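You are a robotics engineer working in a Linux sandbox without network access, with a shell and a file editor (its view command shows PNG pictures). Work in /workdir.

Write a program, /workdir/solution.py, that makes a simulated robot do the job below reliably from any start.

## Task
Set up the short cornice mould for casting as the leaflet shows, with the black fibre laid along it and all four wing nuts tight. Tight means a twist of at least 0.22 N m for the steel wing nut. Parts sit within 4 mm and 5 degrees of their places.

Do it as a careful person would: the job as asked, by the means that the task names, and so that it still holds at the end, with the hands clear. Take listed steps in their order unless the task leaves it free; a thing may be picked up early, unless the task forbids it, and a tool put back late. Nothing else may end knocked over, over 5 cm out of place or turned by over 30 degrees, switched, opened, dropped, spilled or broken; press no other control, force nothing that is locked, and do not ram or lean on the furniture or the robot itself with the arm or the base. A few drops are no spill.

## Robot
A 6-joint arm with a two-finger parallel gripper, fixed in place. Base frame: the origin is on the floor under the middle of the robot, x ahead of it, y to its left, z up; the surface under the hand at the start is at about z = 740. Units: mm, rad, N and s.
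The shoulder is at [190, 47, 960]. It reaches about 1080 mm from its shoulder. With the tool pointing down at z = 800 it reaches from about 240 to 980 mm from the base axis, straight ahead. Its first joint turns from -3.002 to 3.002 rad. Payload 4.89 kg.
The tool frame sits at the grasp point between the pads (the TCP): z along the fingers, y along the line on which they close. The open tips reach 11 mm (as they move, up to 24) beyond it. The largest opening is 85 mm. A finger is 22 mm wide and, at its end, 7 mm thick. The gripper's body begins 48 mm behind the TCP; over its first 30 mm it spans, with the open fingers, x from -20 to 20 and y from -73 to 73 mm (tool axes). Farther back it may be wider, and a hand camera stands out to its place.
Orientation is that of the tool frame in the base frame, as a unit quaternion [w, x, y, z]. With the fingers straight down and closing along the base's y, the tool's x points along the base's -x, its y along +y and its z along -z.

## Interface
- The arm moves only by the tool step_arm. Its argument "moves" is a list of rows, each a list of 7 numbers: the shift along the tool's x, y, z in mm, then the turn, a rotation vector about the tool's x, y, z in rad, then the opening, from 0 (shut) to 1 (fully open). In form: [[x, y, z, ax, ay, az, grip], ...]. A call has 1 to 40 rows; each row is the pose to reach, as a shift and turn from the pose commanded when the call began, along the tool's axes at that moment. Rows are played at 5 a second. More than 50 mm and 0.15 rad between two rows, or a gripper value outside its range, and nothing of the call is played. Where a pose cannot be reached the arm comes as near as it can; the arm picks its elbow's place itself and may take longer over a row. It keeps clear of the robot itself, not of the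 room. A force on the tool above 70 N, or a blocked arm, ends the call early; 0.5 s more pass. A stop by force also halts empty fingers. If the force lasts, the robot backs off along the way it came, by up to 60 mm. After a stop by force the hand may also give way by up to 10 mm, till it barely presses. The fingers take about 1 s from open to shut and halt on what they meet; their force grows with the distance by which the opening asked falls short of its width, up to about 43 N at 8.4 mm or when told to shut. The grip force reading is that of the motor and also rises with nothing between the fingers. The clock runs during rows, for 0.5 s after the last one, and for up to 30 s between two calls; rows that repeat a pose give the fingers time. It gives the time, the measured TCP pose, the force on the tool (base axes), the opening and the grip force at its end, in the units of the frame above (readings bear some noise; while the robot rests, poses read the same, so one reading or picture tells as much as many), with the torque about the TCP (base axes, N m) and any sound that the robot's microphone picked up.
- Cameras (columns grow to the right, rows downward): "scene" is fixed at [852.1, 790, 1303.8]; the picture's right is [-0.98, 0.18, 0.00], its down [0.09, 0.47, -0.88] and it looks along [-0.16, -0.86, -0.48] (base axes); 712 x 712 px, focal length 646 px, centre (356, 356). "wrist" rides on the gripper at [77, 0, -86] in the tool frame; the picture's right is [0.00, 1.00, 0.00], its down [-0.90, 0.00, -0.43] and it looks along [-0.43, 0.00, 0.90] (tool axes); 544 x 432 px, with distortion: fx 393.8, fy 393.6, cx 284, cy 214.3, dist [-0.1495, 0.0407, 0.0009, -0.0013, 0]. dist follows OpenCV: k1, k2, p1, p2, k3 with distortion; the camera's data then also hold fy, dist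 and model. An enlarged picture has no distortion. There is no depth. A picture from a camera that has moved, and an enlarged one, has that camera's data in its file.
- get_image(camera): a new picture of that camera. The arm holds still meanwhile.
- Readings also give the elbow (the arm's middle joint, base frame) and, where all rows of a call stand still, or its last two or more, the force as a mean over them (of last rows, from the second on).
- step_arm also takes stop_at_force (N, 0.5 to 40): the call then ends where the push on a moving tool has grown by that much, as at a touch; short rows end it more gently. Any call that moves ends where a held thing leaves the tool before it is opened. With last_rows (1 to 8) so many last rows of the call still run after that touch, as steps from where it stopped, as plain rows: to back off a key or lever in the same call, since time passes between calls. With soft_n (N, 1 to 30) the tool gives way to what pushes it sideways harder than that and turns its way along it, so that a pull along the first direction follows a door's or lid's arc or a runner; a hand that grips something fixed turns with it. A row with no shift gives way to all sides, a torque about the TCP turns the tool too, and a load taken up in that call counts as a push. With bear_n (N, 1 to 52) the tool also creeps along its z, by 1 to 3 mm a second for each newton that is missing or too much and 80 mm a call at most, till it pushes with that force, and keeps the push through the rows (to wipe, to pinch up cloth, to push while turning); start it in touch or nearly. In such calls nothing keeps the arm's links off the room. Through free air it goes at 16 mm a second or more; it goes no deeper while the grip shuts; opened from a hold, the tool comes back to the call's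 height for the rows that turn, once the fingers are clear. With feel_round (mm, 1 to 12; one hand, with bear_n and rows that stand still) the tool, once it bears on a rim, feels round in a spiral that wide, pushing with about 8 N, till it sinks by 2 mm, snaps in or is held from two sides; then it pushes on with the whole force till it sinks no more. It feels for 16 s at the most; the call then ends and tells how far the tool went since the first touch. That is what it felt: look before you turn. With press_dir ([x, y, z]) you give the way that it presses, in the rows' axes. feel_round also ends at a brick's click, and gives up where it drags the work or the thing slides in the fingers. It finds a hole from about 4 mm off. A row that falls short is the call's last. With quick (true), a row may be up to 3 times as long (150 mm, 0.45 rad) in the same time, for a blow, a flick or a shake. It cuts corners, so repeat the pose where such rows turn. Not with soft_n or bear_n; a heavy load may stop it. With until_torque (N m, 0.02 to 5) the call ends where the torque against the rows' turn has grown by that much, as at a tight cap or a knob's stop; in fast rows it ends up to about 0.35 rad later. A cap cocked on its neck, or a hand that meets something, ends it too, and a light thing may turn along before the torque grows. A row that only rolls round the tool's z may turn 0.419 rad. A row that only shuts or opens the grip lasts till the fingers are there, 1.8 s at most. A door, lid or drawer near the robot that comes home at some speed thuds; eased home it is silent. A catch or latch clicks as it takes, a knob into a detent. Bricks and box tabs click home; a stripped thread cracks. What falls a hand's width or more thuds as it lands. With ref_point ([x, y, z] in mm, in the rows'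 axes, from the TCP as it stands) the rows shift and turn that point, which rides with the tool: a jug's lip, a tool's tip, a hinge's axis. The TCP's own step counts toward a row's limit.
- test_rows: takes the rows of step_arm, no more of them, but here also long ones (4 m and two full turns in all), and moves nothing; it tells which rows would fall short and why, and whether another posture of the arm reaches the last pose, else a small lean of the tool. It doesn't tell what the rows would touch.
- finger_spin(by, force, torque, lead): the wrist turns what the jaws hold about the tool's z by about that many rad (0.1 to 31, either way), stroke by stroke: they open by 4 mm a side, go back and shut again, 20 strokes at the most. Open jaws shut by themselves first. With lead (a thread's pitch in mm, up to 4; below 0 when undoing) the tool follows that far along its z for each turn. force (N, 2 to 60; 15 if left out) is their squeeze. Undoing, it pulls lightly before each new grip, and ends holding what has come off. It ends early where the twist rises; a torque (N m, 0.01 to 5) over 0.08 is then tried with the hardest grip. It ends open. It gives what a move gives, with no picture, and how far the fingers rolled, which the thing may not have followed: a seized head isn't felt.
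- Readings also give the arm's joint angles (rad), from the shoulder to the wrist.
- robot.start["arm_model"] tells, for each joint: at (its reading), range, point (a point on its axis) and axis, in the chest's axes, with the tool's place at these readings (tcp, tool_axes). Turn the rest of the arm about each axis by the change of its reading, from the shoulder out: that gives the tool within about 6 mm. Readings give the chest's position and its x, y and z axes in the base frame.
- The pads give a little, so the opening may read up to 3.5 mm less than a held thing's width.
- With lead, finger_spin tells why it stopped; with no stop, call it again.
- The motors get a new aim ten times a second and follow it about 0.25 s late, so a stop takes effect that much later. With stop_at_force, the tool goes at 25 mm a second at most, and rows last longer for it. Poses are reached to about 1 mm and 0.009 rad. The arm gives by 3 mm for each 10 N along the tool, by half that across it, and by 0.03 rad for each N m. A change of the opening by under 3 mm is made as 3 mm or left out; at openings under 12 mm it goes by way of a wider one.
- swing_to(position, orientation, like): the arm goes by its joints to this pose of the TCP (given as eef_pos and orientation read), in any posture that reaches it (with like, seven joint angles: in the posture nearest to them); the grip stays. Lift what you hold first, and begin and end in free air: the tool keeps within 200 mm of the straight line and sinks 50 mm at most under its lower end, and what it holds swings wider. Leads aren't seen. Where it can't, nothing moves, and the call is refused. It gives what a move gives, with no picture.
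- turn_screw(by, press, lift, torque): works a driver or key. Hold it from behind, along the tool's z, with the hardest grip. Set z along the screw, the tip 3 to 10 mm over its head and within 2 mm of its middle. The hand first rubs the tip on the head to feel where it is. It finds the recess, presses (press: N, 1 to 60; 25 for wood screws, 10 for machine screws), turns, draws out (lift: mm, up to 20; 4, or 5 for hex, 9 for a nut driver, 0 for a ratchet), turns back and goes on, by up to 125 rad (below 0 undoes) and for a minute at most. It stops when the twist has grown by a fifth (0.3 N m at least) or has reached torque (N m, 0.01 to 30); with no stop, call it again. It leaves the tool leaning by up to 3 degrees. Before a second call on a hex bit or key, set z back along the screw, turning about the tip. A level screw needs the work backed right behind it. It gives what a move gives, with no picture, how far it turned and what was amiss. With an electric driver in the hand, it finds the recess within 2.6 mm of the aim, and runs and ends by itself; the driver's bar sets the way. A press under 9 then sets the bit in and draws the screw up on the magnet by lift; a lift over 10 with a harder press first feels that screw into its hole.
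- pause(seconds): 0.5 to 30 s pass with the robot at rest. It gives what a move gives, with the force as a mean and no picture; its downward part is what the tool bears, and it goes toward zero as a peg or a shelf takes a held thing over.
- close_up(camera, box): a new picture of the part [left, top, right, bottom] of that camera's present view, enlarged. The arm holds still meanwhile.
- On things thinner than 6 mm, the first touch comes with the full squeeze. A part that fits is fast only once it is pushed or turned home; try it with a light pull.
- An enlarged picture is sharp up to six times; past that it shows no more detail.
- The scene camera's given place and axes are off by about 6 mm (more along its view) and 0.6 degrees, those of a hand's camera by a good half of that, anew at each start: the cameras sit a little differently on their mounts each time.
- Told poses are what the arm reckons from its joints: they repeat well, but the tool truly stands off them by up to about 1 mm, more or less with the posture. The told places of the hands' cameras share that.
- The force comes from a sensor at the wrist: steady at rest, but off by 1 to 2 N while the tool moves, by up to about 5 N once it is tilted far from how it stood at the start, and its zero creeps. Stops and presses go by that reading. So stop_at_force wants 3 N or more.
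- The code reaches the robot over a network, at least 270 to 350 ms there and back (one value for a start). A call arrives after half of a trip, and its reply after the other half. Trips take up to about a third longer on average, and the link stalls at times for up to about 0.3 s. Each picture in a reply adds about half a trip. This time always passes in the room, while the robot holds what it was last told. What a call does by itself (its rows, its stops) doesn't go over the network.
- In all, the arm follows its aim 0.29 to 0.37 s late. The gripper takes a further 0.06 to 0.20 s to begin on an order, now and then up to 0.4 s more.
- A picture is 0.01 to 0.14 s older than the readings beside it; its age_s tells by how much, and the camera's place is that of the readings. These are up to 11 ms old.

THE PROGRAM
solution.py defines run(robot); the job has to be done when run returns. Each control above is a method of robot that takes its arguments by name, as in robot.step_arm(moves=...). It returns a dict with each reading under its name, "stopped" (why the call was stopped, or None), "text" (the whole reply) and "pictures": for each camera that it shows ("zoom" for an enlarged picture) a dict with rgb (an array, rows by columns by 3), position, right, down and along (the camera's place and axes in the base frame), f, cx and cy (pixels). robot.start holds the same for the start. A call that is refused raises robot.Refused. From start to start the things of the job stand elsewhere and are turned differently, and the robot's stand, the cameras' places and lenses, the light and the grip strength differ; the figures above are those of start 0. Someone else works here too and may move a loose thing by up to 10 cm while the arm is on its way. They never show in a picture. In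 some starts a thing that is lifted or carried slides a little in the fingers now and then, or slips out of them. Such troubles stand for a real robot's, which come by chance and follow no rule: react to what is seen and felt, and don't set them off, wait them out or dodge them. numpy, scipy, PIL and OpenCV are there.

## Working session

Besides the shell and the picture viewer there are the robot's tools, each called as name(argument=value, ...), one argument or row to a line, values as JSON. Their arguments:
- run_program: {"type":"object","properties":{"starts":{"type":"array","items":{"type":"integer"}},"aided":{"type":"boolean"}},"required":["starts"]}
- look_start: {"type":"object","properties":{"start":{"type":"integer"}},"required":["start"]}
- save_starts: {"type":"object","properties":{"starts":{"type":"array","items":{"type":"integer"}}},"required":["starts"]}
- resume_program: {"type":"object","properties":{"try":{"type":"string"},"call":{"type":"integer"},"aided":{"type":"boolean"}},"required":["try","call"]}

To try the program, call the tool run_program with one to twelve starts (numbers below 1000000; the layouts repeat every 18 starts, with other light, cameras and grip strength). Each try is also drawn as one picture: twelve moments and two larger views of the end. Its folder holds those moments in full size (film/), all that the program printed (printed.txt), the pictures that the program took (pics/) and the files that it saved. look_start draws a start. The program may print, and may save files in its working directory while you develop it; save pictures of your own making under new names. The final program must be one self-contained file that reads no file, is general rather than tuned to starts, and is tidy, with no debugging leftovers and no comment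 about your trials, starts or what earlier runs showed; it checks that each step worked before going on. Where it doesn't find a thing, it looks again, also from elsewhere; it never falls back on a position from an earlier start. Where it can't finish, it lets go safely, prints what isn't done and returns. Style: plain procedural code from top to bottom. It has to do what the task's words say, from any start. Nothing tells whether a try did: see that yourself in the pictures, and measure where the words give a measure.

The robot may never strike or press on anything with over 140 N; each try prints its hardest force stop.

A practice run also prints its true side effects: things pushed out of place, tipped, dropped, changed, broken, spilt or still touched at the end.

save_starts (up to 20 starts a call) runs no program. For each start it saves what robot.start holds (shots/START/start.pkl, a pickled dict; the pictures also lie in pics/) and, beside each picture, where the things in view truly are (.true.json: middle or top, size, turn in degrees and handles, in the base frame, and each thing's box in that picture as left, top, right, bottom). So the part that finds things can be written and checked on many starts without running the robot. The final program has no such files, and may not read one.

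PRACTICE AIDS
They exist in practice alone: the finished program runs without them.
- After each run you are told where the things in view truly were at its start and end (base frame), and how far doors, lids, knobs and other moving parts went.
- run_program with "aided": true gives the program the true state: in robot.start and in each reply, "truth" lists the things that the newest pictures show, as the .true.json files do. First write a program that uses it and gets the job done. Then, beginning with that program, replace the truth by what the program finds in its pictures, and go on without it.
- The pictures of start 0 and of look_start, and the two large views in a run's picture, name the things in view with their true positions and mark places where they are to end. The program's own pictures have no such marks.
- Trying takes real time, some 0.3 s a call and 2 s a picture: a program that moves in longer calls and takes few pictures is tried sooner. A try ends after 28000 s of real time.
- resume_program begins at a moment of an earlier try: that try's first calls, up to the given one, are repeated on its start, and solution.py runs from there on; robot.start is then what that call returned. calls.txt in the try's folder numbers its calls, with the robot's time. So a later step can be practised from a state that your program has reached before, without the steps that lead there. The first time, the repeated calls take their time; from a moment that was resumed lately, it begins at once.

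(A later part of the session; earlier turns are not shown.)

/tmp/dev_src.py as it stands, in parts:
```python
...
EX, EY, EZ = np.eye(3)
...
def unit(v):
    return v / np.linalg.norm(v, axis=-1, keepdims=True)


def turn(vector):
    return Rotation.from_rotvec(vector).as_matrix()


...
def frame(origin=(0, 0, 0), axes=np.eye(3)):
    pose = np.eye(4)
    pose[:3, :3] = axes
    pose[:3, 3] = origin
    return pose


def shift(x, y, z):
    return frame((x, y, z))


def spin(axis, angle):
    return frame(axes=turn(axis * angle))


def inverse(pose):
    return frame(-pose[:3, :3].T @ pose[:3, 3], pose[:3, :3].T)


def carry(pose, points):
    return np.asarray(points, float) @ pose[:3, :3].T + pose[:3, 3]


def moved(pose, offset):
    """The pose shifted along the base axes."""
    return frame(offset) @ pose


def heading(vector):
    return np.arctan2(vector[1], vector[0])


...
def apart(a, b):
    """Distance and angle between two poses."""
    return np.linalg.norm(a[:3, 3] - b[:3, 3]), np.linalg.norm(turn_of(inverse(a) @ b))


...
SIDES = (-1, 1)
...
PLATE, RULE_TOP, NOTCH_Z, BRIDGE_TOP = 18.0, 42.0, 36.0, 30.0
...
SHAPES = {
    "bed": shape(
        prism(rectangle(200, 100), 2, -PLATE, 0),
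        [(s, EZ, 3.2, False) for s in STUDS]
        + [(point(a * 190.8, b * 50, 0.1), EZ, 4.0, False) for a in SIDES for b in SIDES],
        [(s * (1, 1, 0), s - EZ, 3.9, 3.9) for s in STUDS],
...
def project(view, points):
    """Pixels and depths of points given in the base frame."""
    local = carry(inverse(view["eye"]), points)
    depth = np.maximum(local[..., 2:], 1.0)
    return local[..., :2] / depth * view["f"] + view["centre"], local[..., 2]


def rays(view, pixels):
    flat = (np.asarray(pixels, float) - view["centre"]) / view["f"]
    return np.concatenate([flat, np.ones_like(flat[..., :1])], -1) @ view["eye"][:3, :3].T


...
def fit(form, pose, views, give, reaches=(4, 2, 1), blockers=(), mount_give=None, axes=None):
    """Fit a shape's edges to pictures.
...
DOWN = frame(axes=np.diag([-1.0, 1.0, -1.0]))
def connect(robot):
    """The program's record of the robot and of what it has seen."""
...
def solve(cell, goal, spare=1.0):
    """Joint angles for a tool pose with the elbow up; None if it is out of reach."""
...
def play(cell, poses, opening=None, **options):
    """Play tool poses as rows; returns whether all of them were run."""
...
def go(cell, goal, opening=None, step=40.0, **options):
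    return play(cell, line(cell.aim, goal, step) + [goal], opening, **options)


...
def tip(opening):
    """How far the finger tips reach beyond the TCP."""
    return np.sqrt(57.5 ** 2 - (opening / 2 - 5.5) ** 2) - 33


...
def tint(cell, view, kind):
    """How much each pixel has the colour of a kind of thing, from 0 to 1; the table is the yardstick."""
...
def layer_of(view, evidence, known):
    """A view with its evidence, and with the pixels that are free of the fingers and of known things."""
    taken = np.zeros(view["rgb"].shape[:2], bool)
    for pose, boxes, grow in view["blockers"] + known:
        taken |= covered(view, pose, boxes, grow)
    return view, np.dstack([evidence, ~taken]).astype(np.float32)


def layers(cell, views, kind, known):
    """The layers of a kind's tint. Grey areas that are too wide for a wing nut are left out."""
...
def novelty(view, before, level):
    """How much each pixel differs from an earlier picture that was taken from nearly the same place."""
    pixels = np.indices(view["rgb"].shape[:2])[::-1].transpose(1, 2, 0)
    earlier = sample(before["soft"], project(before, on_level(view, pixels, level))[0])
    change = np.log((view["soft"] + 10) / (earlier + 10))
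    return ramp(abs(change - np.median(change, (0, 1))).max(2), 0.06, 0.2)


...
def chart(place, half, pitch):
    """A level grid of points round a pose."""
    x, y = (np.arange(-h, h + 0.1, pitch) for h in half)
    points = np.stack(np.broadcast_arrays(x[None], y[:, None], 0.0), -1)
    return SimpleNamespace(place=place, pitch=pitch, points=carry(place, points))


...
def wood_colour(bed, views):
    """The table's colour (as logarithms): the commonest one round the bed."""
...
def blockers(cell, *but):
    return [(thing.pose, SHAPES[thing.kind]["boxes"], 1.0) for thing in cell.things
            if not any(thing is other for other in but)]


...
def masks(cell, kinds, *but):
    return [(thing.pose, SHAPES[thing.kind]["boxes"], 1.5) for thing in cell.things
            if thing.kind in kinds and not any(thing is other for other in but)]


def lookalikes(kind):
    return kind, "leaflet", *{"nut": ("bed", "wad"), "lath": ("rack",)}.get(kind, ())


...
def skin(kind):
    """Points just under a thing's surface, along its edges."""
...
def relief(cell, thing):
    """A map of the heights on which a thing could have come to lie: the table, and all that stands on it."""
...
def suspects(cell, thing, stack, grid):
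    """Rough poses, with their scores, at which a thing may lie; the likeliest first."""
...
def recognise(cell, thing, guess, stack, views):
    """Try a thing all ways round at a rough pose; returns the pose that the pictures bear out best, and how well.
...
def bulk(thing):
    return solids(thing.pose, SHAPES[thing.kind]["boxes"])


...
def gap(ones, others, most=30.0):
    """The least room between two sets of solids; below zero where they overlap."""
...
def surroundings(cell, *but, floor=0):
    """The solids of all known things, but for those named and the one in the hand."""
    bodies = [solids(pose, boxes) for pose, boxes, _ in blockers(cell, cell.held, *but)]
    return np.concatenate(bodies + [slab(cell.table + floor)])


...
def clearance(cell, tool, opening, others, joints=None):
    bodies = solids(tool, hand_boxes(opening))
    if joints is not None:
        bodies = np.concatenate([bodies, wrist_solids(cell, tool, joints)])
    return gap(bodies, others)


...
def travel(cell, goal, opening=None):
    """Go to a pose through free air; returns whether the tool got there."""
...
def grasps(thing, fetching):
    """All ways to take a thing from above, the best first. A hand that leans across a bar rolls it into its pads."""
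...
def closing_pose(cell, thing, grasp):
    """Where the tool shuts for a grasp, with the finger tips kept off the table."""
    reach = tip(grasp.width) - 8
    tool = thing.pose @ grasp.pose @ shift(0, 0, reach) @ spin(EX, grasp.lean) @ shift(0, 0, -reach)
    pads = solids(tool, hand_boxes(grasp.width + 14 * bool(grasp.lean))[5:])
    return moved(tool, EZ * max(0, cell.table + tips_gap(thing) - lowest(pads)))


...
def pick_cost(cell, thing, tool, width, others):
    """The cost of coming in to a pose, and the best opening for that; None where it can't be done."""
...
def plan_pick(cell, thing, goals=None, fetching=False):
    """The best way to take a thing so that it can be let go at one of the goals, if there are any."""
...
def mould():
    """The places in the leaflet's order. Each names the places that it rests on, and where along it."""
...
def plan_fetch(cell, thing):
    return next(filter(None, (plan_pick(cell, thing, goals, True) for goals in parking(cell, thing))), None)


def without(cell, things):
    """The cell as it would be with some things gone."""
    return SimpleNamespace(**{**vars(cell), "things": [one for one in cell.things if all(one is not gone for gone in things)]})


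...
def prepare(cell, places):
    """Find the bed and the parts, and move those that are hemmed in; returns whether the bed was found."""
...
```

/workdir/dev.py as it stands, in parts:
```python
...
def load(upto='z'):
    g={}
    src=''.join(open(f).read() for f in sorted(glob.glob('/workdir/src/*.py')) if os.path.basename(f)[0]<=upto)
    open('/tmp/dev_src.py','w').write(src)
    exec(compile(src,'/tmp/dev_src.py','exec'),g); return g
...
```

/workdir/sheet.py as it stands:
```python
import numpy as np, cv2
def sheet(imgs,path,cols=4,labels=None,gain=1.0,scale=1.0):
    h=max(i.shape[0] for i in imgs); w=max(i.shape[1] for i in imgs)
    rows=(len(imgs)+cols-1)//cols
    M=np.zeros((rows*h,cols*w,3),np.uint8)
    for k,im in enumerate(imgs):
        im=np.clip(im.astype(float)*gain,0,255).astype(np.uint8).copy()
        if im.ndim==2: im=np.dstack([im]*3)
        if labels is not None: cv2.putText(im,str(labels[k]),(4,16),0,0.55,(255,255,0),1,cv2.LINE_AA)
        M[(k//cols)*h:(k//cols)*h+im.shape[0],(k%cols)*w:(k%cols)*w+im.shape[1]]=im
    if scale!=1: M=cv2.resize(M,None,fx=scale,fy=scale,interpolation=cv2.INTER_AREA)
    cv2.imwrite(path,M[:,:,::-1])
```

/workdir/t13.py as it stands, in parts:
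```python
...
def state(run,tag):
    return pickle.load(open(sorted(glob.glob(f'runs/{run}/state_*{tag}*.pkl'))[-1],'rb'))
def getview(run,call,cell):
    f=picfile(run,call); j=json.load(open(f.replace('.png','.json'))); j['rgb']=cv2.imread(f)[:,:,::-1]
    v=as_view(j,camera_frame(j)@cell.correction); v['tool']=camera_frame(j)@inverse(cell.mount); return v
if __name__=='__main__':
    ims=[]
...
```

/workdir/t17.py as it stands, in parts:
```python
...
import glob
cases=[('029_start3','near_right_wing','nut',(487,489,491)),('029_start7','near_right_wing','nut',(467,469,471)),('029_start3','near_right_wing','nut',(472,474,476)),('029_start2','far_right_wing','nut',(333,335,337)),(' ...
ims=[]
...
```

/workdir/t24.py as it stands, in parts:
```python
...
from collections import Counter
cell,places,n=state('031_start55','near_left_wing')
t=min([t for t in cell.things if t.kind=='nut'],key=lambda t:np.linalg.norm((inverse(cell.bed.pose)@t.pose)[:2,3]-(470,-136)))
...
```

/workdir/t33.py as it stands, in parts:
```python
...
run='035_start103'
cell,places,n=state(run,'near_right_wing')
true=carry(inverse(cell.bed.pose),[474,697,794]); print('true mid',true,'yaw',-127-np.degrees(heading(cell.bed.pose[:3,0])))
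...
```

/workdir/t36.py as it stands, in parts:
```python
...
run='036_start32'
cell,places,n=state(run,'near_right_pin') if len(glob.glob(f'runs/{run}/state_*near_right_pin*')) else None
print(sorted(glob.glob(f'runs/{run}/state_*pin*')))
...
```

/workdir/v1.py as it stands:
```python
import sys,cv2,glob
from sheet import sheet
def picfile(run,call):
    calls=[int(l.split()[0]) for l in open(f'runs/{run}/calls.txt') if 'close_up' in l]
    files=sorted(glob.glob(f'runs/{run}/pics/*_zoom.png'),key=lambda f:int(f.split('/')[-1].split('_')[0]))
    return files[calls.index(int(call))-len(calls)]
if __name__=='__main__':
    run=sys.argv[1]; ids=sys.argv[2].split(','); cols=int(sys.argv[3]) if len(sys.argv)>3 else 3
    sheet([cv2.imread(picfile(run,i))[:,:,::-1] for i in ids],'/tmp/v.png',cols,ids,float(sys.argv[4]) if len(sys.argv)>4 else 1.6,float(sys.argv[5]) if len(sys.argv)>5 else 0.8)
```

```bash
cd /workdir && cat dev.py | head -30; cat > t46.py <<'E'
from t13 import *
import collections
cell,places,n=state('040_start128','0445')
print(cell.bed.pose[:3,3], np.degrees(heading(cell.bed.pose[:3,0])))
run='046_start182'
cell.correction=np.eye(4)
# camera correction from wide views of the mould
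views=[getview(run,c,cell) for c in (246,248,250,252,254,256)]
rules=[t for t in cell.things if t.kind=='rule']
pose,share,corr=fit(SHAPES['rule'],rules[0].pose,views,(1,1,1,.003,.003,.003),(8,5,3,2,1),blockers(cell,rules[0]),mount_give=(4,4,4,.008,.008,.008))
print(share,(inverse(rules[0].pose)@pose)[:3,3],corr)
cell.correction=corr
views=[getview(run,c,cell) for c in (258,260,262)]
A=np.zeros((3,3));b=np.zeros(3)
for v in views:
    d=v['eye'][:3,2]; d=unit(rays(v,np.array([[272.,216.]]))[0]); P=np.eye(3)-np.outer(d,d); A+=P;b+=P@v['eye'][:3,3]
c=np.linalg.solve(A,b); print(carry(inverse(cell.bed.pose),c))
thing=[t for t in cell.things if t.kind=='nut' and not t.placed][0]
best=[]
for R in Rotation.random(150,random_state=1).as_matrix():
    p=frame(c,R)@shift(0,0,-9)
    p,s,_=fit(SHAPES['nut'],p,views,(5,5,5,.5,.5,.5),(6,4,3,2,1),blockers(cell,thing))
    best.append((s,p))
best.sort(key=lambda o:-o[0])
for s,p in best[:4]: q=inverse(cell.bed.pose)@p; print(round(s,2),q[:3,3],q[:3,0],q[:3,2])
thing.pose=best[0][1]; thing.odd=thing.examined=True
pickle.dump((cell,places,thing),open('data/valley.pkl','wb'))
ims=[]
for v in views:
    im=np.clip(v['rgb']*1.5,0,255).astype(np.uint8).copy(); u,_=project(v,carry(thing.pose,skin('nut')))
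    for x,y in u: cv2.circle(im,(int(x),int(y)),1,(255,0,0),-1)
    ims.append(im)
sheet(ims,'/tmp/v.png',3,None,1,0.7)
E
python3 t46.py
```

```text
import glob,pickle,os,sys,json,time
import numpy as np,cv2
from sheet import sheet
def load(upto='z'):
    g={}
    src=''.join(open(f).read() for f in sorted(glob.glob('/workdir/src/*.py')) if os.path.basename(f)[0]<=upto)
    open('/tmp/dev_src.py','w').write(src)
    exec(compile(src,'/tmp/dev_src.py','exec'),g); return g
def draw(g,view,items,gain=1.3):
    im=np.clip(view['rgb']*gain,0,255).astype(np.uint8).copy()
    for form,pose in items:
        if isinstance(form,str): form=g['SHAPES'][form]
        eye=g['carry'](g['inverse'](pose),view['eye'][:3,3])
        if not len(form['edges']) and not form['rings']:
            form=g['shape']([e for b in form['boxes'] for e in g['prism']([(b[0,0],b[0,1]),(b[1,0],b[0,1]),(b[1,0],b[1,1]),(b[0,0],b[1,1])],2,b[0,2],b[1,2])])
        P,_=g['outline'](form,eye,np.clip(8*np.linalg.norm(eye)/view['f'],0.7,6))
        u,d=g['project'](view,g['carry'](pose,P))
        for x,y in u[(d>20)&g['in_picture'](view,u)]: cv2.circle(im,(int(x*16),int(y*16)),12,(0,255,255),-1,cv2.LINE_AA,4)
    return im
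def data(g,L):
    D=pickle.load(open(f'/workdir/data/{L}.pkl','rb'))
    for k in ('first','cal','survey','leaf'):
        for v in D[k]: v['soft']=cv2.GaussianBlur(v['rgb'].astype(np.float32),(0,0),0.8)
    D['scene']['soft']=cv2.GaussianBlur(D['scene']['rgb'].astype(np.float32),(0,0),0.8)
    return D
def truth(L): return json.load(open(f'/workdir/shots/{L}/pics/000_scene.true.json'))['things']
KIND={'green side rule':'rule','red end stop':'stop','pine lath':'lath','blue bridge':'bridge','fibre wad':'wad','brass pin':'pin','steel wing nut':'nut'}
def true_poses(g,things):
    out=[]
    for t in things:
[ 735.8  -240.17  758.51] -134.93946444195356
0.9318181818181818 [-0.14  0.15 -0.19] [[ 1.   -0.   -0.   -2.  ]
 [ 0.    1.   -0.   -1.69]
 [ 0.    0.    1.   -5.51]
 [ 0.    0.    0.    1.  ]]
[94.4  45.51 26.81]
0.81 [95.51 55.11 13.35] [-0.45  0.38  0.81] [ 0.36 -0.75  0.55]
0.76 [84.6  53.77 23.84] [ 0.34 -0.04  0.94] [ 0.91 -0.23 -0.34]
0.75 [98.74 43.55 22.16] [ 0.22 -0.17 -0.96] [-0.36  0.9  -0.24]
0.75 [90.57 59.35 15.58] [-0.1   0.27  0.96] [ 0.36 -0.89  0.29]
```

View /tmp/v.png

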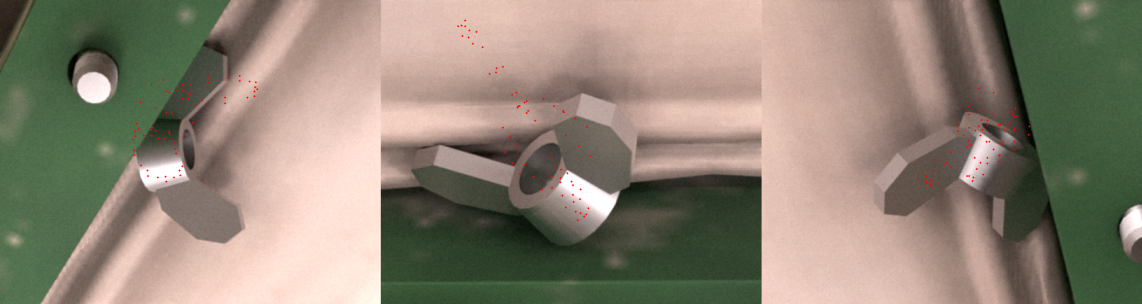

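```bash
cd /workdir && sed -n 286,473p src/e_find.py; sed -n 1,33p src/e_find.py
```

```text
RANDOM = np.random.default_rng(1)
SYMMETRY = {"rack": 2, "rule": 1, "stop": 2, "wad": 1, "lath": 2, "bridge": 2, "pin": 12, "nut": 2}


@functools.lru_cache(maxsize=None)
def skin(kind):
    """Points just under a thing's surface, along its edges."""
    form = SHAPES[kind]
    points = [0.92 * spot + 0.08 * form["body"].mean(0) for spot in form["body"]]
    for a, b, one, other in form["edges"]:
        count = int(np.linalg.norm(b - a) / 25) + 1
        points += [a + (k + 0.5) / count * (b - a) - 0.8 * (one + other) for k in range(count)]
    for a, b, ra, rb in form["cones"]:
        ring = [a + share * (b - a) + (ra + share * (rb - ra) - 0.8) * (turn(EZ * k) @ EX)
                for share in (0.08, 0.5, 0.92) for k in np.arange(8) * np.pi / 4]
        points += ring[-2:] if kind == "rule" else ring
    return np.array(points)


def relief(cell, thing):
    """A map of the heights on which a thing could have come to lie: the table, and all that stands on it."""
    heights = np.full((400, 600), -300, np.float32)
    tops = [(carry(cell.bed.pose, corners(TABLE_TOP[None]))[0], cell.table)] + [
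        (points, points[:, 2].max()) for pose, boxes, _ in blockers(cell, thing) for points in carry(pose, corners(boxes))]
    for points, top in sorted(tops, key=lambda pair: pair[1]):
        cv2.fillConvexPoly(heights, cv2.convexHull(map_spots(cell, points).astype(np.int32)), float(top))
    return cv2.dilate(heights, np.ones((5, 5) if thing.kind in ("nut", "pin") else (11, 11)))


TABLE_TOP = box(650, (-270, 450), 0)


def map_spots(cell, points):
    return carry(inverse(cell.bed.pose), points)[..., :2] / 2.5 + (300, 160)


def coverage(cell, stack, points, poses):
    """For each pose: the mean tint on a thing's points, less a penalty where it lies under the table or floats."""
    spots = points @ poses[:, :3, :3].swapaxes(1, 2) + poses[:, None, :3, 3]
    floating = (spots[..., 2] - sample(cell.relief, map_spots(cell, spots))).min(1) - 3
    sunk = cell.table - spots[..., 2].min(1)
    return support(stack, spots).mean(1) - np.clip(np.maximum(floating, sunk) / 30, 0, 1)


def creases(view):
    """For each of eight directions: how far each pixel is from a colour step across it."""
    smooth = cv2.GaussianBlur(view["soft"], (0, 0), 1.5)
    right, down = 2 * cv2.Sobel(smooth, -1, 1, 0), 2 * cv2.Sobel(smooth, -1, 0, 1)
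    plain = cv2.Canny(right.astype(np.int16), down.astype(np.int16), 12, 24, L2gradient=True) == 0
    across = np.arctan2(np.sum(2 * right * down, -1), np.sum(right ** 2 - down ** 2, -1)) / 2
    others = [np.uint8(plain | (abs(wrap(across - k * np.pi / 8, np.pi)) > 0.3)) for k in range(8)]
    return np.minimum([cv2.distanceTransform(mask, cv2.DIST_L2, 3) for mask in others], 1000)


@functools.lru_cache(maxsize=None)
def wire(kind):
    """Points on a thing's edges, the edges' directions there, and the normals of the two faces."""
    parts = []
    for a, b, one, other in SHAPES[kind]["edges"]:
        count = round(min(np.linalg.norm(b - a) / 7, np.linalg.norm(b - a) ** 0.5 / 2.2))
        parts += [(a + (k + 0.5) / count * (b - a), unit(b - a), one, other) for k in range(count)]
    for centre, axis, radius, hollow in SHAPES[kind]["rings"]:
        parts += [(centre + radius * spoke, np.cross(axis, spoke), axis, axis if hollow else spoke)
                  for spoke in turn(np.outer(np.arange(10) * np.pi / 5, EZ)) @ EX]
    return np.float32(parts).transpose(1, 2, 0)


def agreement(fields, parts, poses, slack=1.2):
    """For each pose: how well a thing's edges lie on the creases of some pictures, give or take some slack."""
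    (spots, ways, *normals), shares = parts, []
    for view, field in fields:
        relative = np.float32(inverse(view["eye"]) @ poses)[:, :3]
        axes, origin = relative[..., :3], relative[..., 3:]
        eye = -np.sum(axes * origin, 1)
        seen = np.maximum(*(eye @ normal - np.sum(normal * spots, 0) for normal in normals)) > 0
        (x, y, z), (u, v, w) = (axes @ spots + origin).swapaxes(0, 1), (axes @ ways).swapaxes(0, 1)
        scale = np.float32(view["f"]) / np.maximum(z, 1)
        way = np.round(np.arctan2(u * z - x * w, y * w - v * z) * (8 / np.pi)).astype(np.int32) & 7
        column, row = (np.clip(a * scale + float(middle + 0.5), 0, size - 1).astype(np.int32)
                       for a, middle, size in zip((x, y), view["centre"], field.shape[:0:-1]))
        shares.append(np.sum(seen / (1 + (field[way, row, column] / (scale * slack)) ** 2), 1) / (seen.sum(1) + 0.01))
    return np.mean(shares, 0)


def climb(merit, points, poses, strides):
    """Let each pose of a thing with these points climb, by random steps, to where a measure of merit is highest."""
    centre = frame(points.mean(0))
    spread = points.var(0)
    levers = np.sqrt(spread.sum() - spread)
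    for stride in strides:
        steps = np.tile(np.eye(4), (40, 1, 1))
        change = RANDOM.normal(size=(39, 6)) * stride * (RANDOM.random((39, 6)) < 0.5)
        steps[1:, :3, :3], steps[1:, :3, 3] = turn(np.clip(change[:, 3:] / levers, -0.7, 0.7)), change[:, :3]
        trials = poses[:, None] @ (centre @ steps @ inverse(centre))
        scores = merit(trials.reshape(-1, 4, 4)).reshape(len(poses), -1)
        poses = trials[np.arange(len(poses)), scores.argmax(1)]
    order = np.argsort(-scores.max(1))
    return poses[order], scores.max(1)[order]


def suspects(cell, thing, stack, grid):
    """Rough poses, with their scores, at which a thing may lie; the likeliest first."""
    points, levels = skin(thing.kind), np.arange(5, 110, 8)
    size = np.sort(np.ptp(points, axis=0))
    ceiling = sample(cell.relief, map_spots(cell, grid.points)) - cell.table + size[1]
    volume = np.array([cv2.blur(footprint(grid, stack, (level,), 0.5), (3, 3)) * (level < ceiling) for level in levels])
    weights = np.clip(volume, 0.01, 1).astype(float).ravel() ** 5
    level, row, column = np.unravel_index(RANDOM.choice(len(weights), 9000, p=weights / weights.sum()), volume.shape)
    poses = np.tile(np.eye(4), (len(level), 1, 1))
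    poses[:, :3, :3] = Rotation.from_quat(RANDOM.normal(size=(len(level), 4))).as_matrix()
    poses[:, :3, 3] = grid.points[row, column] + np.outer(levels[level], EZ) - poses[:, :3, :3] @ points.mean(0)
    merit = functools.partial(coverage, cell, stack, points[::2])
    poses = poses[np.argsort(-merit(poses))]
    poses = np.array([thing.pose, *poses[spaced(poses, points.mean(0), size[2], 8)[:48]]])
    poses, scores = climb(merit, points, poses, np.geomspace(size[2] / 10 + 3, 0.8, 36))
    return [(poses[k], scores[k]) for k in spaced(poses, points.mean(0), size[2], 1)[:4]]


def spaced(poses, centre, distance, most):
    """The numbers of those poses that have fewer than so many earlier ones within a distance."""
    spots, kept = poses[:1000, :3, :3] @ centre + poses[:1000, :3, 3], []
    for number, spot in enumerate(spots):
        if np.sum(np.linalg.norm(spots[kept] - spot, axis=1) < distance) < most:
            kept.append(number)
    return kept


def recognise(cell, thing, guess, stack, views):
    """Try a thing all ways round at a rough pose; returns the pose that the pictures bear out best, and how well.

    A thing with straight edges is told by these more than by its tint.
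    """
    kind, points = thing.kind, skin(thing.kind)
    centre, size = frame(points.mean(0)), np.ptp(points, axis=0).max()
    fields = [(view, creases(view)) for view in views if kind not in ("wad", "pin")]

    def merit(poses, slack=1.2):
        edges = agreement(fields, wire(kind), poses, slack) if fields else 0
        return edges + 0.5 * coverage(cell, stack, points[::1 + (size > 100)], poses)

    if kind == "wad":
        spot = carry(guess, points.mean(0))
        ground = max(cell.table, sample(cell.relief, map_spots(cell, spot[None]))[0])
        poses = np.array([frame(np.r_[spot[:2], z + centre[2, 3]]) @ spin(EZ, yaw) @ inverse(centre)
                          for z in {cell.table, ground} for yaw in np.arange(10) * np.pi / 5])
        poses = climb(merit, points, poses, np.geomspace(2.5, 0.6, 10))[0]
    else:
        ways = [spin(EZ, yaw) @ spin(EX, roll) for yaw in (0, np.pi) for roll in np.arange(12) * np.pi / 6]
        if size > 100:
            ways = [shift(x, 0, 0) @ way for x in (0, -size / 5, size / 5) for way in ways]
        ways += [frame(axes=axes) for axes in Rotation.from_quat(RANDOM.normal(size=(60, 4))).as_matrix()]
        poses = np.array([guess @ centre @ way @ inverse(centre) for way in ways])
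        if size > 100:
            poses = climb(functools.partial(merit, slack=4), points, poses, np.geomspace(size / 8, 3, 22))[0][:40]
        poses = climb(merit, points, poses, np.geomspace(6, 0.6, 24))[0]
        if size > 100:
            flips = [poses[0] @ centre @ spin(axis, np.pi) @ inverse(centre) for axis in np.eye(3)]
            poses = climb(merit, points, np.array([*flips, *poses[:9]]), np.geomspace(5, 0.6, 20))[0]
    options, tried = [], []
    for pose in (upright(kind, pose) for pose in poses):
        if len(tried) < 12 and all(np.any(np.array(misfit(kind, pose, other)) > (12, 0.17)) for other in tried):
            tried.append(pose)
            pose, share, _ = fit(SHAPES[kind], pose, views, (4, 4, 4, 0.2, 0.2, 0.2),
                                 (7, 5, 3, 2, 1)[{"wad": 0, "nut": 2}.get(kind, 1):], blockers(cell, thing))
            options.append((share + merit(pose[None])[0], share, pose))
    print('    recognise', thing.kind, [(round(float(o[0]), 2), round(float(o[1]), 2)) for o in options])  #dbg
    _, share, pose = max(options, key=lambda option: option[0])
    if kind == "nut":
        shown = [in_sight(view, carry(pose, wire(kind)[0].T), blockers(cell, thing), -2) for view in views]
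        edges = sum(seen.mean() * agreement([field], wire(kind)[..., seen], pose[None])[0] for seen, field in zip(shown, fields))
        share = (share + edges / max(np.mean(shown, 1).sum(), 1.2)) / 2
    return grooved(cell, pose, views, thing) if kind == "rule" else pose, share


def upright(kind, pose):
    """A lath is the same upside down: of its two poses, the one with the top up."""
    return pose @ shift(0, 0, 20) @ spin(EX, np.pi) if kind == "lath" and pose[2, 2] < 0 else pose


def nearest_variant(kind, pose, other):
    """Of the poses in which a thing fills the same place, the one that is most like another."""
    error = inverse(pose) @ other
    yaw = np.arctan2(error[1, 0] - error[0, 1], error[0, 0] + error[1, 1])
    return pose @ spin(EZ, yaw if kind == "pin" else yaw - wrap(yaw, 2 * np.pi / SYMMETRY[kind]))


def misfit(kind, pose, other):
    return apart(nearest_variant(kind, pose, other), other)

# ---------------------------------------------------------------- finding things in pictures

COUNTS = {"rack": 1, "rule": 2, "lath": 2, "bridge": 2, "stop": 2, "wad": 3, "pin": 4, "nut": 4}


def ramp(value, low, high):
    return np.clip((value - low) / (high - low), 0, 1)


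def tint(cell, view, kind):
    """How much each pixel has the colour of a kind of thing, from 0 to 1; the table is the yardstick."""
    logs = np.log(view["soft"] + 4) - cell.wood
    light = logs[..., 1]
    red, blue = logs[..., 0] - light, logs[..., 2] - light
    warmth = red + 0.9 * blue
    if kind == "rule":
        return ramp(red, -0.28, -0.42) * ramp(blue, 0.26, 0.18)
    if kind == "bridge":
        return ramp(red, -0.26, -0.34) * ramp(blue, 0.3, 0.4)
    if kind == "stop":
        return ramp(warmth, 0.08, 0.22)
    if kind == "pin":
        return ramp(blue + 0.5 * red - 0.15 * np.clip(light, -1, 1), -0.34, -0.48) * ramp(red, -0.45, -0.35)
    if kind in ("lath", "rack"):
        return ramp(warmth - 0.2 * np.clip(light, 0, 1), -0.08, -0.17) * ramp(red, -0.3, -0.22) * ramp(blue, 0.24, 0.18)
    if kind == "wad":
        return ramp(np.hypot(red + 0.27, blue - 0.29), 0.22, 0.1) * ramp(light, -0.45, -0.75)
    if kind == "nut":
        return ramp(abs(blue - red - 0.56), 0.43, 0.23) * ramp(abs(red + 0.93 * blue), 0.19, 0.11)
    return ramp(logs[..., 2], 0.35, 0.6)
```

```bash
cd /workdir && cat > t47.py <<'E'
from t13 import *
import collections
cell,places,thing=pickle.load(open('data/valley.pkl','rb'))
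run='046_start182'
wide=[getview(run,c,cell) for c in (234,236,238)]
cell.wood=wood_colour(cell.bed.pose,wide)
before=[getview(run,c,cell) for c in (90,92,94,96,98,88)]
after=[getview(run,c,cell) for c in (246,248,250,252,254,256)]
allb=[getview(run,c,cell) for c in (76,81,84,86,88,90,92,94,96,98)]
before=[min(allb,key=lambda b:apart(a['eye'],b['eye'])[0]) for a in after]
print([round(apart(a['eye'],b['eye'])[0],1) for a,b in zip(after,before)])
cell.relief=relief(cell,thing)
stack=[layer_of(v, novelty(v,b,cell.bed.pose[2,3]+25)*(0.3+0.7*tint(cell,v,'nut')), masks(cell,('nut',),thing)) for v,b in zip(after,before)]
S=suspects(cell,thing,stack,chart(cell.bed.pose@shift(0,0,-PLATE),(240,140),2.5))
for p,s in S: print(round(s,2),(inverse(cell.bed.pose)@p)[:3,3])
views=[getview(run,c,cell) for c in (258,260,262)]
close=layers(cell,views,'nut',masks(cell,lookalikes('nut'),thing))
for k in range(3):
    pose,share=recognise(cell,thing,S[0][0],stack+close,views); q=inverse(cell.bed.pose)@pose; print(round(share,2),q[:3,3],q[:3,0],q[:3,2])
thing.pose=pose
pickle.dump((cell,places,thing),open('data/valley.pkl','wb'))
ims=[]
for v in views:
    im=np.clip(v['rgb']*1.5,0,255).astype(np.uint8).copy(); u,_=project(v,carry(thing.pose,skin('nut')))
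    for x,y in u: cv2.circle(im,(int(x),int(y)),2,(255,0,0),-1)
    ims.append(im)
sheet(ims,'/tmp/v.png',3,None,1,0.7)
others=surroundings(cell,thing,floor=-3); why=collections.Counter(); best=[]
for grasp in grasps(thing,True):
    tool=closing_pose(cell,thing,grasp); j=solve(cell,tool)
    if j is None: why['unreach']+=1; continue
    c=clearance(cell,tool,grasp.width+5,others[:-1],j)
    if c<0.8:
        hit=[t.kind for t in cell.things if t is not thing and clearance(cell,tool,grasp.width+5,bulk(t),j)<0.8]
        why['hit '+','.join(sorted(set(hit)))]+=1; best.append((round(c,1),hit,round(grasp.cost,1),round(grasp.width))); continue
    why['ok' if pick_cost(cell,thing,tool,grasp.width,others[:-1]) else 'cost']+=1
print(why); print(sorted(best,reverse=True)[:5]); print(bool(plan_pick(cell,thing,None,True)), bool(plan_fetch(cell,thing)))
E
python3 t47.py
```

```text
[np.float64(1.0), np.float64(0.9), np.float64(0.3), np.float64(1.1), np.float64(0.6), np.float64(0.5)]
0.89 [104.28  40.96  25.66]
    recognise nut [(1.92, 0.73), (1.65, 0.58), (1.54, 0.6), (1.51, 0.6), (1.6, 0.65), (1.47, 0.56), (1.44, 0.54), (1.58, 0.61), (1.52, 0.62), (1.49, 0.55), (1.4, 0.48), (1.61, 0.64)]
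0.79 [91.91 54.24 29.37] [-0.67 -0.53  0.52] [ 0.69 -0.7   0.19]
    recognise nut [(1.93, 0.74), (1.49, 0.61), (1.59, 0.64), (1.56, 0.61), (1.43, 0.5), (1.53, 0.57), (1.63, 0.66), (1.46, 0.55), (1.4, 0.51), (1.63, 0.67), (1.54, 0.6), (1.4, 0.51)]
0.79 [91.91 54.24 29.37] [ 0.67  0.53 -0.52] [ 0.69 -0.7   0.19]
    recognise nut [(1.92, 0.73), (1.8, 0.64), (1.53, 0.56), (1.54, 0.64), (1.54, 0.62), (1.41, 0.49), (1.58, 0.62), (1.62, 0.64), (1.6, 0.63), (1.46, 0.61), (1.46, 0.61), (1.54, 0.58)]
0.79 [91.9  54.23 29.37] [-0.67 -0.53  0.52] [ 0.69 -0.7   0.19]
Counter({'hit bed,nut,rule': 321, 'hit bed,rule': 176, 'hit rule': 85, 'hit nut,rule': 27, 'unreach': 16, 'hit bed': 3})
[(np.float64(-0.1), ['rule'], np.float64(24.6), 17), (np.float64(-0.1), ['rule'], np.float64(24.6), 17), (np.float64(-0.3), ['rule'], np.float64(23.0), 17), (np.float64(-0.3), ['rule'], np.float64(23.0), 17), (np.float64(-1.2), ['rule'], np.float64(21.1), 17)]
False False
```

View /tmp/v.png

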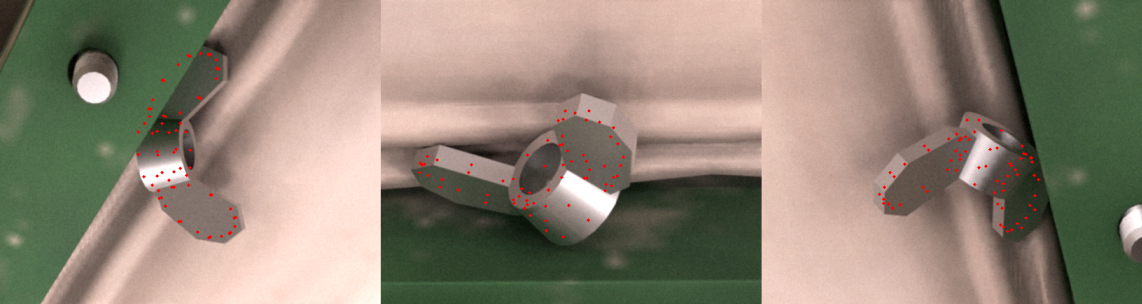

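```bash
cd /workdir && nproc && cat > t48.py <<'E'
from t13 import *
import multiprocessing as mp, copy
def floor(y):
    return np.interp(abs(y),[0,10,22,36,48,59,60],[31.5,31,28.5,24,20,16,16])
def rest(kind,seed):
    rng=np.random.default_rng(seed); pts=skin(kind)
    com={'nut':np.array([0,0,6.5]),'pin':np.array([0,0,33.])}[kind]
    side=rng.choice([-1,1])
    pose=frame((rng.uniform(-135,135),side*rng.uniform(38,50),50),Rotation.random(random_state=seed).as_matrix())@frame(-com)
    def settle_(P):
        s=pts@P[:,:3,:3].swapaxes(1,2)+P[:,None,:3,3]
        dy=np.maximum(0,(side*s[...,1]).max(1)-59.2); P=P.copy(); P[:,1,3]-=side*dy; s[...,1]-=side*dy[:,None]
        P[:,2,3]+=(floor(s[...,1])+0.8-s[...,2]).max(1)
        return P,(P[:,:3,:3]@com+P[:,:3,3])[:,2]
    for it in range(int(rng.integers(25,120))):
        st=np.tile(np.eye(4),(30,1,1)); st[1:,:3,:3]=turn(rng.normal(size=(29,3))*0.05); st[1:,:3,3]=rng.normal(size=(29,3))*0.4
        P,z=settle_(pose@frame(com)@st@frame(-com)); pose=P[z.argmin()]
    return pose
CASES={'nut':[('040_start128','near_left_wing'),('040_start120','near_left_wing'),('040_start123','near_right_wing'),('040_start131','far_right_wing')],
       'pin':[('040_start128','far_right_pin'),('040_start120','far_left_pin'),('040_start123','near_right_pin'),('040_start131','near_left_pin')]}
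def one(a):
    kind,seed=a; cell,places,n=state(*CASES[kind][seed%4])
    thing=[t for t in cell.things if t.kind==kind and not t.placed][0]
    q=rest(kind,seed); thing.pose=cell.bed.pose@q; thing.odd=True; thing.tried=[]
    if kind=='pin':
        cell=without(cell,[p.thing for p in places if p.done and p.kind in ('pin','bridge','lath')])
        if any(gap(bulk(thing),bulk(t))<-1 for t in cell.things if t.kind in('wad','stop')): return None
    t=time.process_time(); plan=plan_pick(cell,thing,None,True)
    return seed,carry(q,skin(kind).mean(0)).round(),plan and (round(plan.cost,1),round(plan.grasp.width),plan.opening),round(time.process_time()-t,1)
if __name__=='__main__':
    for kind in sys.argv[1].split(','):
        R=[r for r in mp.Pool().map(one,[(kind,s) for s in range(int(sys.argv[2]))]) if r]
        print(kind,sum(bool(r[2]) for r in R),'of',len(R),'cpu',np.mean([r[3] for r in R]),max(r[3] for r in R),'costs',np.percentile([r[2][0] for r in R if r[2]],[10,50,90]))
        print([(r[0],*r[1].astype(int).tolist()) for r in R if not r[2]])
E
OMP_NUM_THREADS=1 timeout 550 python3 t48.py nut,pin 80
```

```text
2
nut 7 of 80 cpu 0.77625 1.2 costs [21.98 27.6  28.08]
[(0, -61, 51, 25), (1, 122, -51, 25), (2, -54, 49, 29), (3, -70, 50, 26), (4, 3, 51, 25), (5, 82, 54, 27), (6, -41, -54, 27), (7, 107, 51, 25), (8, 132, 51, 25), (9, -58, -54, 27), (10, -77, 51, 25), (11, 1, -50, 26), (12, 123, 54, 27), (13, 92, 51, 25), (14, -37, -52, 25), (15, 83, 51, 25), (16, -19, 52, 25), (17, -90, 51, 25), (18, 62, 52, 25), (19, 115, 54, 27), (20, -11, 54, 27), (21, 32, -54, 27), (22, -79, 51, 25), (23, 40, -50, 26), (24, -22, -51, 25), (25, -133, 51, 25), (26, -70, 51, 25), (27, -49, -50, 26), (28, 101, 51, 25), (30, -15, -50, 26), (31, -115, 51, 25), (32, 21, 52, 25), (33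, 18, 52, 25), (35, -12, -52, 25), (36, -26, -52, 25), (37, 43, -54, 27), (38, -66, -52, 25), (39, 7, 52, 25), (40, 54, 54, 27), (41, 72, 51, 25), (42, -15, -54, 27), (43, -126, 52, 25), (44, -67, 49, 26), (45, 6, 51, 25), (46, -113, 52, 25), (47, 70, -51, 25), (49, 24, -51, 25), (50, 91, 51, 25), (51, -47, -54, 27), (52, 21, 51, 25), (53, 59, 50, 26), (54, 7, -51, 26), (55, 102, 51, 25), (57, -9, -54, 27), (58, 102, 52, 25), (59, 89, 51, 25), (60, -126, -54, 27), (61, 72, -51, 25), (62, 62, -54, 27), (63, 133, -50, 26), (64, 10, 51, 25), (65, 4, -49, 26), (66, 57, 52, 25), (67, -102, 51, 25), (68, 93, -54, 27), (69, 6, -51, 25), (71, 2, 50, 26), (73, -53, 52, 25), (74, 10, -51, 25), (76, 131, 54, 27), (77, 14, -50, 26), (78, 113, 54, 27), (79, -116, -52, 25)]
pin 7 of 66 cpu 0.8803030303030304 1.2 costs [18.26 22.5  25.14]
[(0, -67, 54, 24), (2, -63, 54, 24), (4, -4, 54, 24), (5, 77, 54, 24), (6, -39, -54, 24), (7, 107, 54, 38), (9, -51, -54, 24), (10, -71, 54, 24), (11, 6, -47, 27), (12, 113, 54, 24), (13, 92, 54, 24), (14, -39, -54, 38), (15, 89, 54, 24), (17, -86, 54, 24), (18, 57, 54, 38), (21, 18, -54, 24), (22, -85, 53, 24), (24, -32, -53, 24), (26, -65, 54, 24), (27, -53, -54, 24), (28, 107, 54, 24), (29, 7, 53, 24), (30, -27, -53, 24), (31, -123, 54, 24), (33, 12, 53, 24), (35, -20, -54, 24), (36, -33, -54, 24), (37, 51, -54, 24), (39, 8, 54, 38), (40, 48, 54, 24), (41, 81, 53, 24), (42, -17, -54, 24), (44, -57, 54, 24), (45, 10, 53, 24), (47, 66, -54, 24), (48, 37, -54, 24), (49, 26, -54, 24), (50, 88, 54, 24), (51, -48, -54, 24), (52, 15, 54, 24), (53, 64, 50, 25), (55, 100, 54, 24), (56, -124, -54, 24), (57, -16, -54, 24), (58, 98, 53, 24), (59, 93, 54, 24), (61, 68, -54, 24), (62, 72, -54, 24), (63, 134, -41, 28), (64, 8, 54, 24), (65, 2, -54, 24), (67, -95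, 54, 24), (68, 87, -54, 24), (69, 2, -53, 24), (70, 65, 54, 24), (72, -128, 54, 24), (73, -55, 54, 24), (74, 11, -54, 24), (78, 117, 54, 24)]
```

```bash
cd /workdir; for r in runs/03[1-5]_* runs/04[025]_*; do [ -f $r/log.txt ] && awk -v r=${r#runs/} '/LOST/{l=$0; sub(/.*LOST/,"",l)} /  seen /{s=$0; sub(/.*seen/,"",s)} /  pick |  fetch |FAILED/{ if(l!=""){print r, l, "->", s; l=""; s=""} }' $r/log.txt; done | cut -c1-150 | sed 's/  */ /g' | sort -k2,2 -s
```

```text
033_start81 bridge 0.0 [ 480.3 -129.9 16.6] -> 0.99 [ 484.3 -130.4 -18.3] up [-0.0, 0.0, 1.0] yaw 49
033_start81 bridge 0.0 [-441.4 -170.5 67.8] -> 0.96 [-436.5 -145. -9.3] up [-0.0, 1.0, -0.01] yaw 149
033_start81 bridge 0.0 [-429.9 -179.5 154.5] -> 0.86 [-478.9 -43.1 -9. ] up [0.0, 1.0, -0.0] yaw 79
040_start127 bridge 0.0 [-289.3 34.3 67.9] -> 0.96 [-289.8 34.2 -17.6] up [-0.0, -0.0, 1.0] yaw -89
033_start73 lath 0.0 [275.3 -42.8 67. ] -> 0.91 [276.1 -42.1 -17.9] up [0.0, 0.05, 1.0] yaw -99
035_start99 lath 0.0 [311.2 -63.3 67.6] -> 0.98 [311.9 -62.8 -18.5] up [-0.0, 0.03, 1.0] yaw -93
040_start121 lath 0.0 [245.8 -45.8 67. ] -> 0.95 [245. -42.1 -18.3] up [0.0, -0.02, 1.0] yaw 90
031_start67 nut 0.0 [ 315. -140.2 73.7] -> 0.69 [-661.8 225.5 46.3] up [0.24, -0.52, 0.82] yaw -49
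031_start69 nut 0.0 [388. 54.5 133.1] -> 0.71 [-343.2 131.4 1.2] up [0.97, -0.25, -0.01] yaw -63
033_start73 nut 0.0 [ 568.5 -216.7 75.8] -> 0.92 [ 578.6 -222.3 -6.2] up [0.0, -0.86, -0.5] yaw 160
033_start73 nut 0.0 [ 376.7 -102.9 72.9] -> 0.94 [420.3 -89.4 -6.2] up [0.0, -0.86, -0.51] yaw -77
033_start75 nut 14.0 [-107.3 -74.1 53.8] -> 0.91 [-120.9 -223. -6.3] up [0.0, 0.86, -0.5] yaw -44
033_start81 nut 0.0 [454.8 -1.9 152.1] -> 0.84 [486.1 -29.5 -7.8] up [0.0, -0.87, -0.49] yaw 158
033_start86 nut 0.0 [522.9 -91.8 137. ] -> 0.8 [ 491.6 -177. -7.4] up [-0.01, 0.87, -0.5] yaw -136
035_start103 nut 0.0 [-70.5 41.1 77.5] -> 0.51 [ 503.4 -192.4 -0.8] up [0.86, 0.02, 0.51] yaw 101
035_start91 nut 0.0 [ 569.2 -137.6 69.5] -> 0.92 [ 621.9 -161. -5.7] up [0.0, 0.86, -0.51] yaw 112
035_start91 nut 0.0 [350.8 -82.9 100.7] -> 0.82 [ 351. -172.4 2. ] up [0.0, -0.01, -1.0] yaw 105
035_start99 nut 0.0 [ 382.7 -170.8 101.4] -> 0.84 [ 362.5 -147.9 -7.5] up [-0.0, -0.87, -0.49] yaw -22
040_start127 nut 0.0 [444. 17.8 157.5] -> 0.92 [ 486.8 -109.6 -10.5] up [0.27, -0.96, -0.01] yaw -29
042_start152 nut 0.0 [310. -54.5 75.5] -> 0.9 [ 364.6 -108.8 -6.7] up [0.01, -0.86, -0.51] yaw -145
045_start173 nut 0.0 [399.6 -26.6 91.1] -> 0.9 [477. -66.5 -10.3] up [0.27, 0.96, 0.0] yaw 44
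033_start75 pin 0.0 [ 327.9 -183.6 66.8] -> 0.93 [ 328. -184.9 -17.1] up [0.0, -0.0, 1.0] yaw 25
033_start75 pin 0.0 [514.1 -71. 67.1] -> 0.86 [512.6 -63.4 -15. ] up [0.97, -0.21, 0.14] yaw 151
033_start79 pin 0.0 [358.8 -48.8 83.6] -> 0.98 [-360.7 142.2 -17.8] up [-0.0, 0.01, 1.0] yaw -113
033_start79 pin 0.0 [245.5 -17.2 84.8] -> 0.89 [284.7 -34.3 -12.7] up [-0.88, -0.48, 0.01] yaw 58
033_start79 pin 0.0 [366.4 139.9 67.4] -> 0.96 [403.1 163.6 27.4] up [-0.0, -0.0, -1.0] yaw 92
045_start173 pin 0.0 [263.9 -34.2 73.9] -> 0.85 [304.7 -53.4 -16. ] up [0.34, -0.93, 0.15] yaw 60
033_start81 rule 0.0 [ -21.1 -213.3 67.7] -> 0.84 [ -23. -200.4 -2.5] up [-0.0, 1.0, 0.01] yaw -178
033_start85 rule 0.0 [ 1.3 -140.5 67.5] -> 0.86 [ -0.1 -140.7 -4.6] up [0.0, 0.88, 0.47] yaw 180
042_start155 rule 0.0 [ -34.7 -232.8 67.5] -> 
031_start60 wad 25.9 [-290.2 76.5 113.2] -> 0.7 [-373.8 62.5 -15.3] up [0.12, -0.15, 0.98] yaw 96
033_start81 wad 27.2 [-359.4 -89.1 67. ] -> 0.3 [ -10.3 -277.7 1.6] up [0.13, -0.27, 0.95] yaw 118
033_start86 wad 27.6 [100.1 2. 91.1] -> 0.74 [102.2 2.1 31.8] up [-0.02, -0.02, 1.0] yaw -1
035_start108 wad 26.9 [-170.6 214. 216.3] -> 0.87 [-326.9 154.8 -17.6] up [-0.05, -0.0, 1.0] yaw -68
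035_start98 wad 27.2 [-374.1 198.4 66.4] -> 0.88 [-382.4 190.7 -17.5] up [0.02, -0.04, 1.0] yaw 82
040_start126 wad 25.5 [-382.2 150.1 67.4] -> 0.79 [-387.9 164.2 -16.6] up [-0.05, 0.01, 1.0] yaw -61
042_start155 wad 27.3 [-432.2 95.1 65.9] -> 0.88 [-432.4 95.1 -16.4] up [0.0, 0.0, 1.0] yaw -173
042_start155 wad 26.9 [-424.2 86.5 67.2] -> 0.88 [-432.6 102. -16.1] up [-0.0, 0.02, 1.0] yaw -172
042_start155 wad 28.8 [ 517.5 -168.6 -1.8] -> 0.89 [ 524.4 -171.7 -16.5] up [-0.01, -0.01, 1.0] yaw 27
042_start162 wad 26.9 [ 2.6 222.6 258.1] -> 0.65 [ 81.1 201.6 -6.9] up [-0.12, -0.71, 0.69] yaw -174
```

```bash
cd /workdir && cp -r src src_044 && cat mk.sh && cat > x_probe.py <<'E'

def run(robot):
    cell = connect(robot)
    prepare(cell, mould())
    out=[]
    for side in (-1, 1):
        # corner probe: closing along the bed's x, the hand leaning 40 degrees toward the middle
        best=None
        for half in (0, np.pi):
            for p in (0.7,-0.7):
                t = cell.bed.pose @ shift(0, 0, 0) @ spin(EZ, np.pi/2+half) @ DOWN @ spin(EY, p)
                z=(inverse(cell.bed.pose)@t)[:3,2]
                corner=min([np.array([s*11,0,tip(0)]) for s in SIDES],key=lambda c:carry(t,c)[2])
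                t=moved(t,carry(cell.bed.pose,(0,side*50,60))-carry(t,corner))
                j=solve(cell,t)
                if z[1]>0 and j is not None and clearance(cell,t,0,surroundings(cell),j)>8: best=t,corner
        if not best: continue
        t,corner=best
        if not travel(cell,moved(t,40*EZ),0): continue
        for y in (58,55,52,49,46,43,40,36,32,27,20,10,0):
            goal=moved(t,carry(cell.bed.pose,(0,side*y,np.interp(y,[0,22,36,48,59],[36,35,31,27,23])))-carry(t,corner))
            go(cell,moved(goal,8*EZ)); go(cell,goal)
            go(cell,moved(goal,-22*EZ),step=1,stop_at_force=3); play(cell,[cell.aim]*2)
            q=carry(inverse(cell.bed.pose)@cell.tool,corner); out.append((round(q[1],1),round(q[2],1),round(cell.force[2],1)))
            go(cell,moved(goal,8*EZ))
        go(cell,moved(cell.aim,80*EZ))
    open('log.txt','w').write(str(out))
    import sys
    sys.stdout=OUT; print(' '.join(f'{a}:{b}({c})' for a,b,c in out))
import sys
OUT=sys.stdout
_r=run
def run(robot):
    sys.stdout=open('dbg.txt','w'); _r(robot)
E
./mk.sh z x_probe.py
```

```text
#!/bin/bash
# mk.sh upto extra.py : build solution.py from src parts (letters <= upto) plus a dev script
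cd /workdir; : > solution.py
for f in src/*.py; do b=$(basename $f); [[ "${b:0:1}" > "$1" ]] || cat $f >> solution.py; done
shift; for f in "$@"; do cat $f >> solution.py; done
python3 -m py_compile solution.py
```

run_program(
  starts=[16],
)

```text
start 16: the program ran to its end; ended at 316 s after 180 calls; force stops 0; side effects: none; picture: runs/047_start16/film.png
truly, at the start (base frame, mm): green side rule middle [476.0, 110.0, 767.0], turned 90.0 degrees; red end stop middle [466.0, 476.0, 764.0], turned 162.0 degrees; pine lath middle [635.0, -95.0, 750.0], turned 0.0 degrees; blue bridge middle [736.0, 416.0, 755.0], turned 77.0 degrees; green side rule middle [541.0, 149.0, 767.0], turned -87.0 degrees; red end stop middle [767.0, 637.0, 764.0], turned -74.0 degrees; pine lath middle [835.0, -112.0, 750.0], turned -89.0 degrees; blue bridge middle [539.0, 368.0, 755.0], turned 93.0 degrees; fibre wad middle [556.0, 674.0, 749.0], turned -30.0 degrees; fibre wad middle [781.0, 548.0, 749.0], turned 139.0 degrees; fibre wad middle [669.0, 522.0, 749.0], turned -172.0 degrees; brass pin middle [567.0, -205.0, 763.0], turned 38.0 degrees; brass pin middle [475.0, -311.0, 763.0], turned 168.0 degrees; brass pin middle [702.0, -136.0, 763.0], turned -149.0 degrees; brass pin middle [539.0, -154.0, 763.0], turned -67.0 degrees; steel wing nut middle [651.0, -165.0, 748.0], turned -77.0 degrees
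truly, at the end (base frame, mm): green side rule middle [476.0, 110.0, 767.0], turned 90.0 degrees; red end stop middle [466.0, 476.0, 764.0], turned 162.0 degrees; pine lath middle [635.0, -95.0, 750.0], turned 0.0 degrees; blue bridge middle [736.0, 416.0, 755.0], turned 77.0 degrees; green side rule middle [541.0, 149.0, 767.0], turned -87.0 degrees; red end stop middle [767.0, 637.0, 764.0], turned -74.0 degrees; pine lath middle [835.0, -112.0, 750.0], turned -89.0 degrees; blue bridge middle [539.0, 368.0, 755.0], turned 93.0 degrees; fibre wad middle [556.0, 674.0, 749.0], turned -30.0 degrees; fibre wad middle [781.0, 548.0, 749.0], turned 139.0 degrees; fibre wad middle [669.0, 522.0, 749.0], turned -172.0 degrees; brass pin middle [567.0, -205.0, 763.0], turned 38.0 degrees; brass pin middle [475.0, -311.0, 763.0], turned 168.0 degrees; brass pin middle [702.0, -136.0, 763.0], turned -149.0 degrees; brass pin middle [539.0, -154.0, 763.0], turned -67.0 degrees; steel wing nut middle [651.0, -165.0, 748.0], turned -77.0 degrees
-57.7:17.6(-1.1) -54.8:18.0(-0.6) -51.5:18.3(-0.7) -48.5:19.9(-0.8) -45.9:21.8(-0.9) -42.6:22.9(-0.8) -39.7:23.8(-0.9) -36.0:25.0(-1.0) -32.1:26.1(-0.9) -26.4:27.6(-1.0) -20.1:29.3(-0.7) -10.0:30.7(-0.8) 0.1:30.5(-1.2) 57.9:18.1(-0.5) 54.9:18.1(-0.6) 52.1:18.1(-0.8) 49.3:21.4(-0.4) 45.7:22.7(-1.0) 42.3:23.9(-0.9) 39.5:24.5(-0.6) 35.4:25.7(-0.7) 31.1:27.0(-0.8) 27.0:28.0(-0.8) 19.3:29.8(-0.9) 9.2:30.5(-1.1) -1.1:30.6(-0.9)
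```

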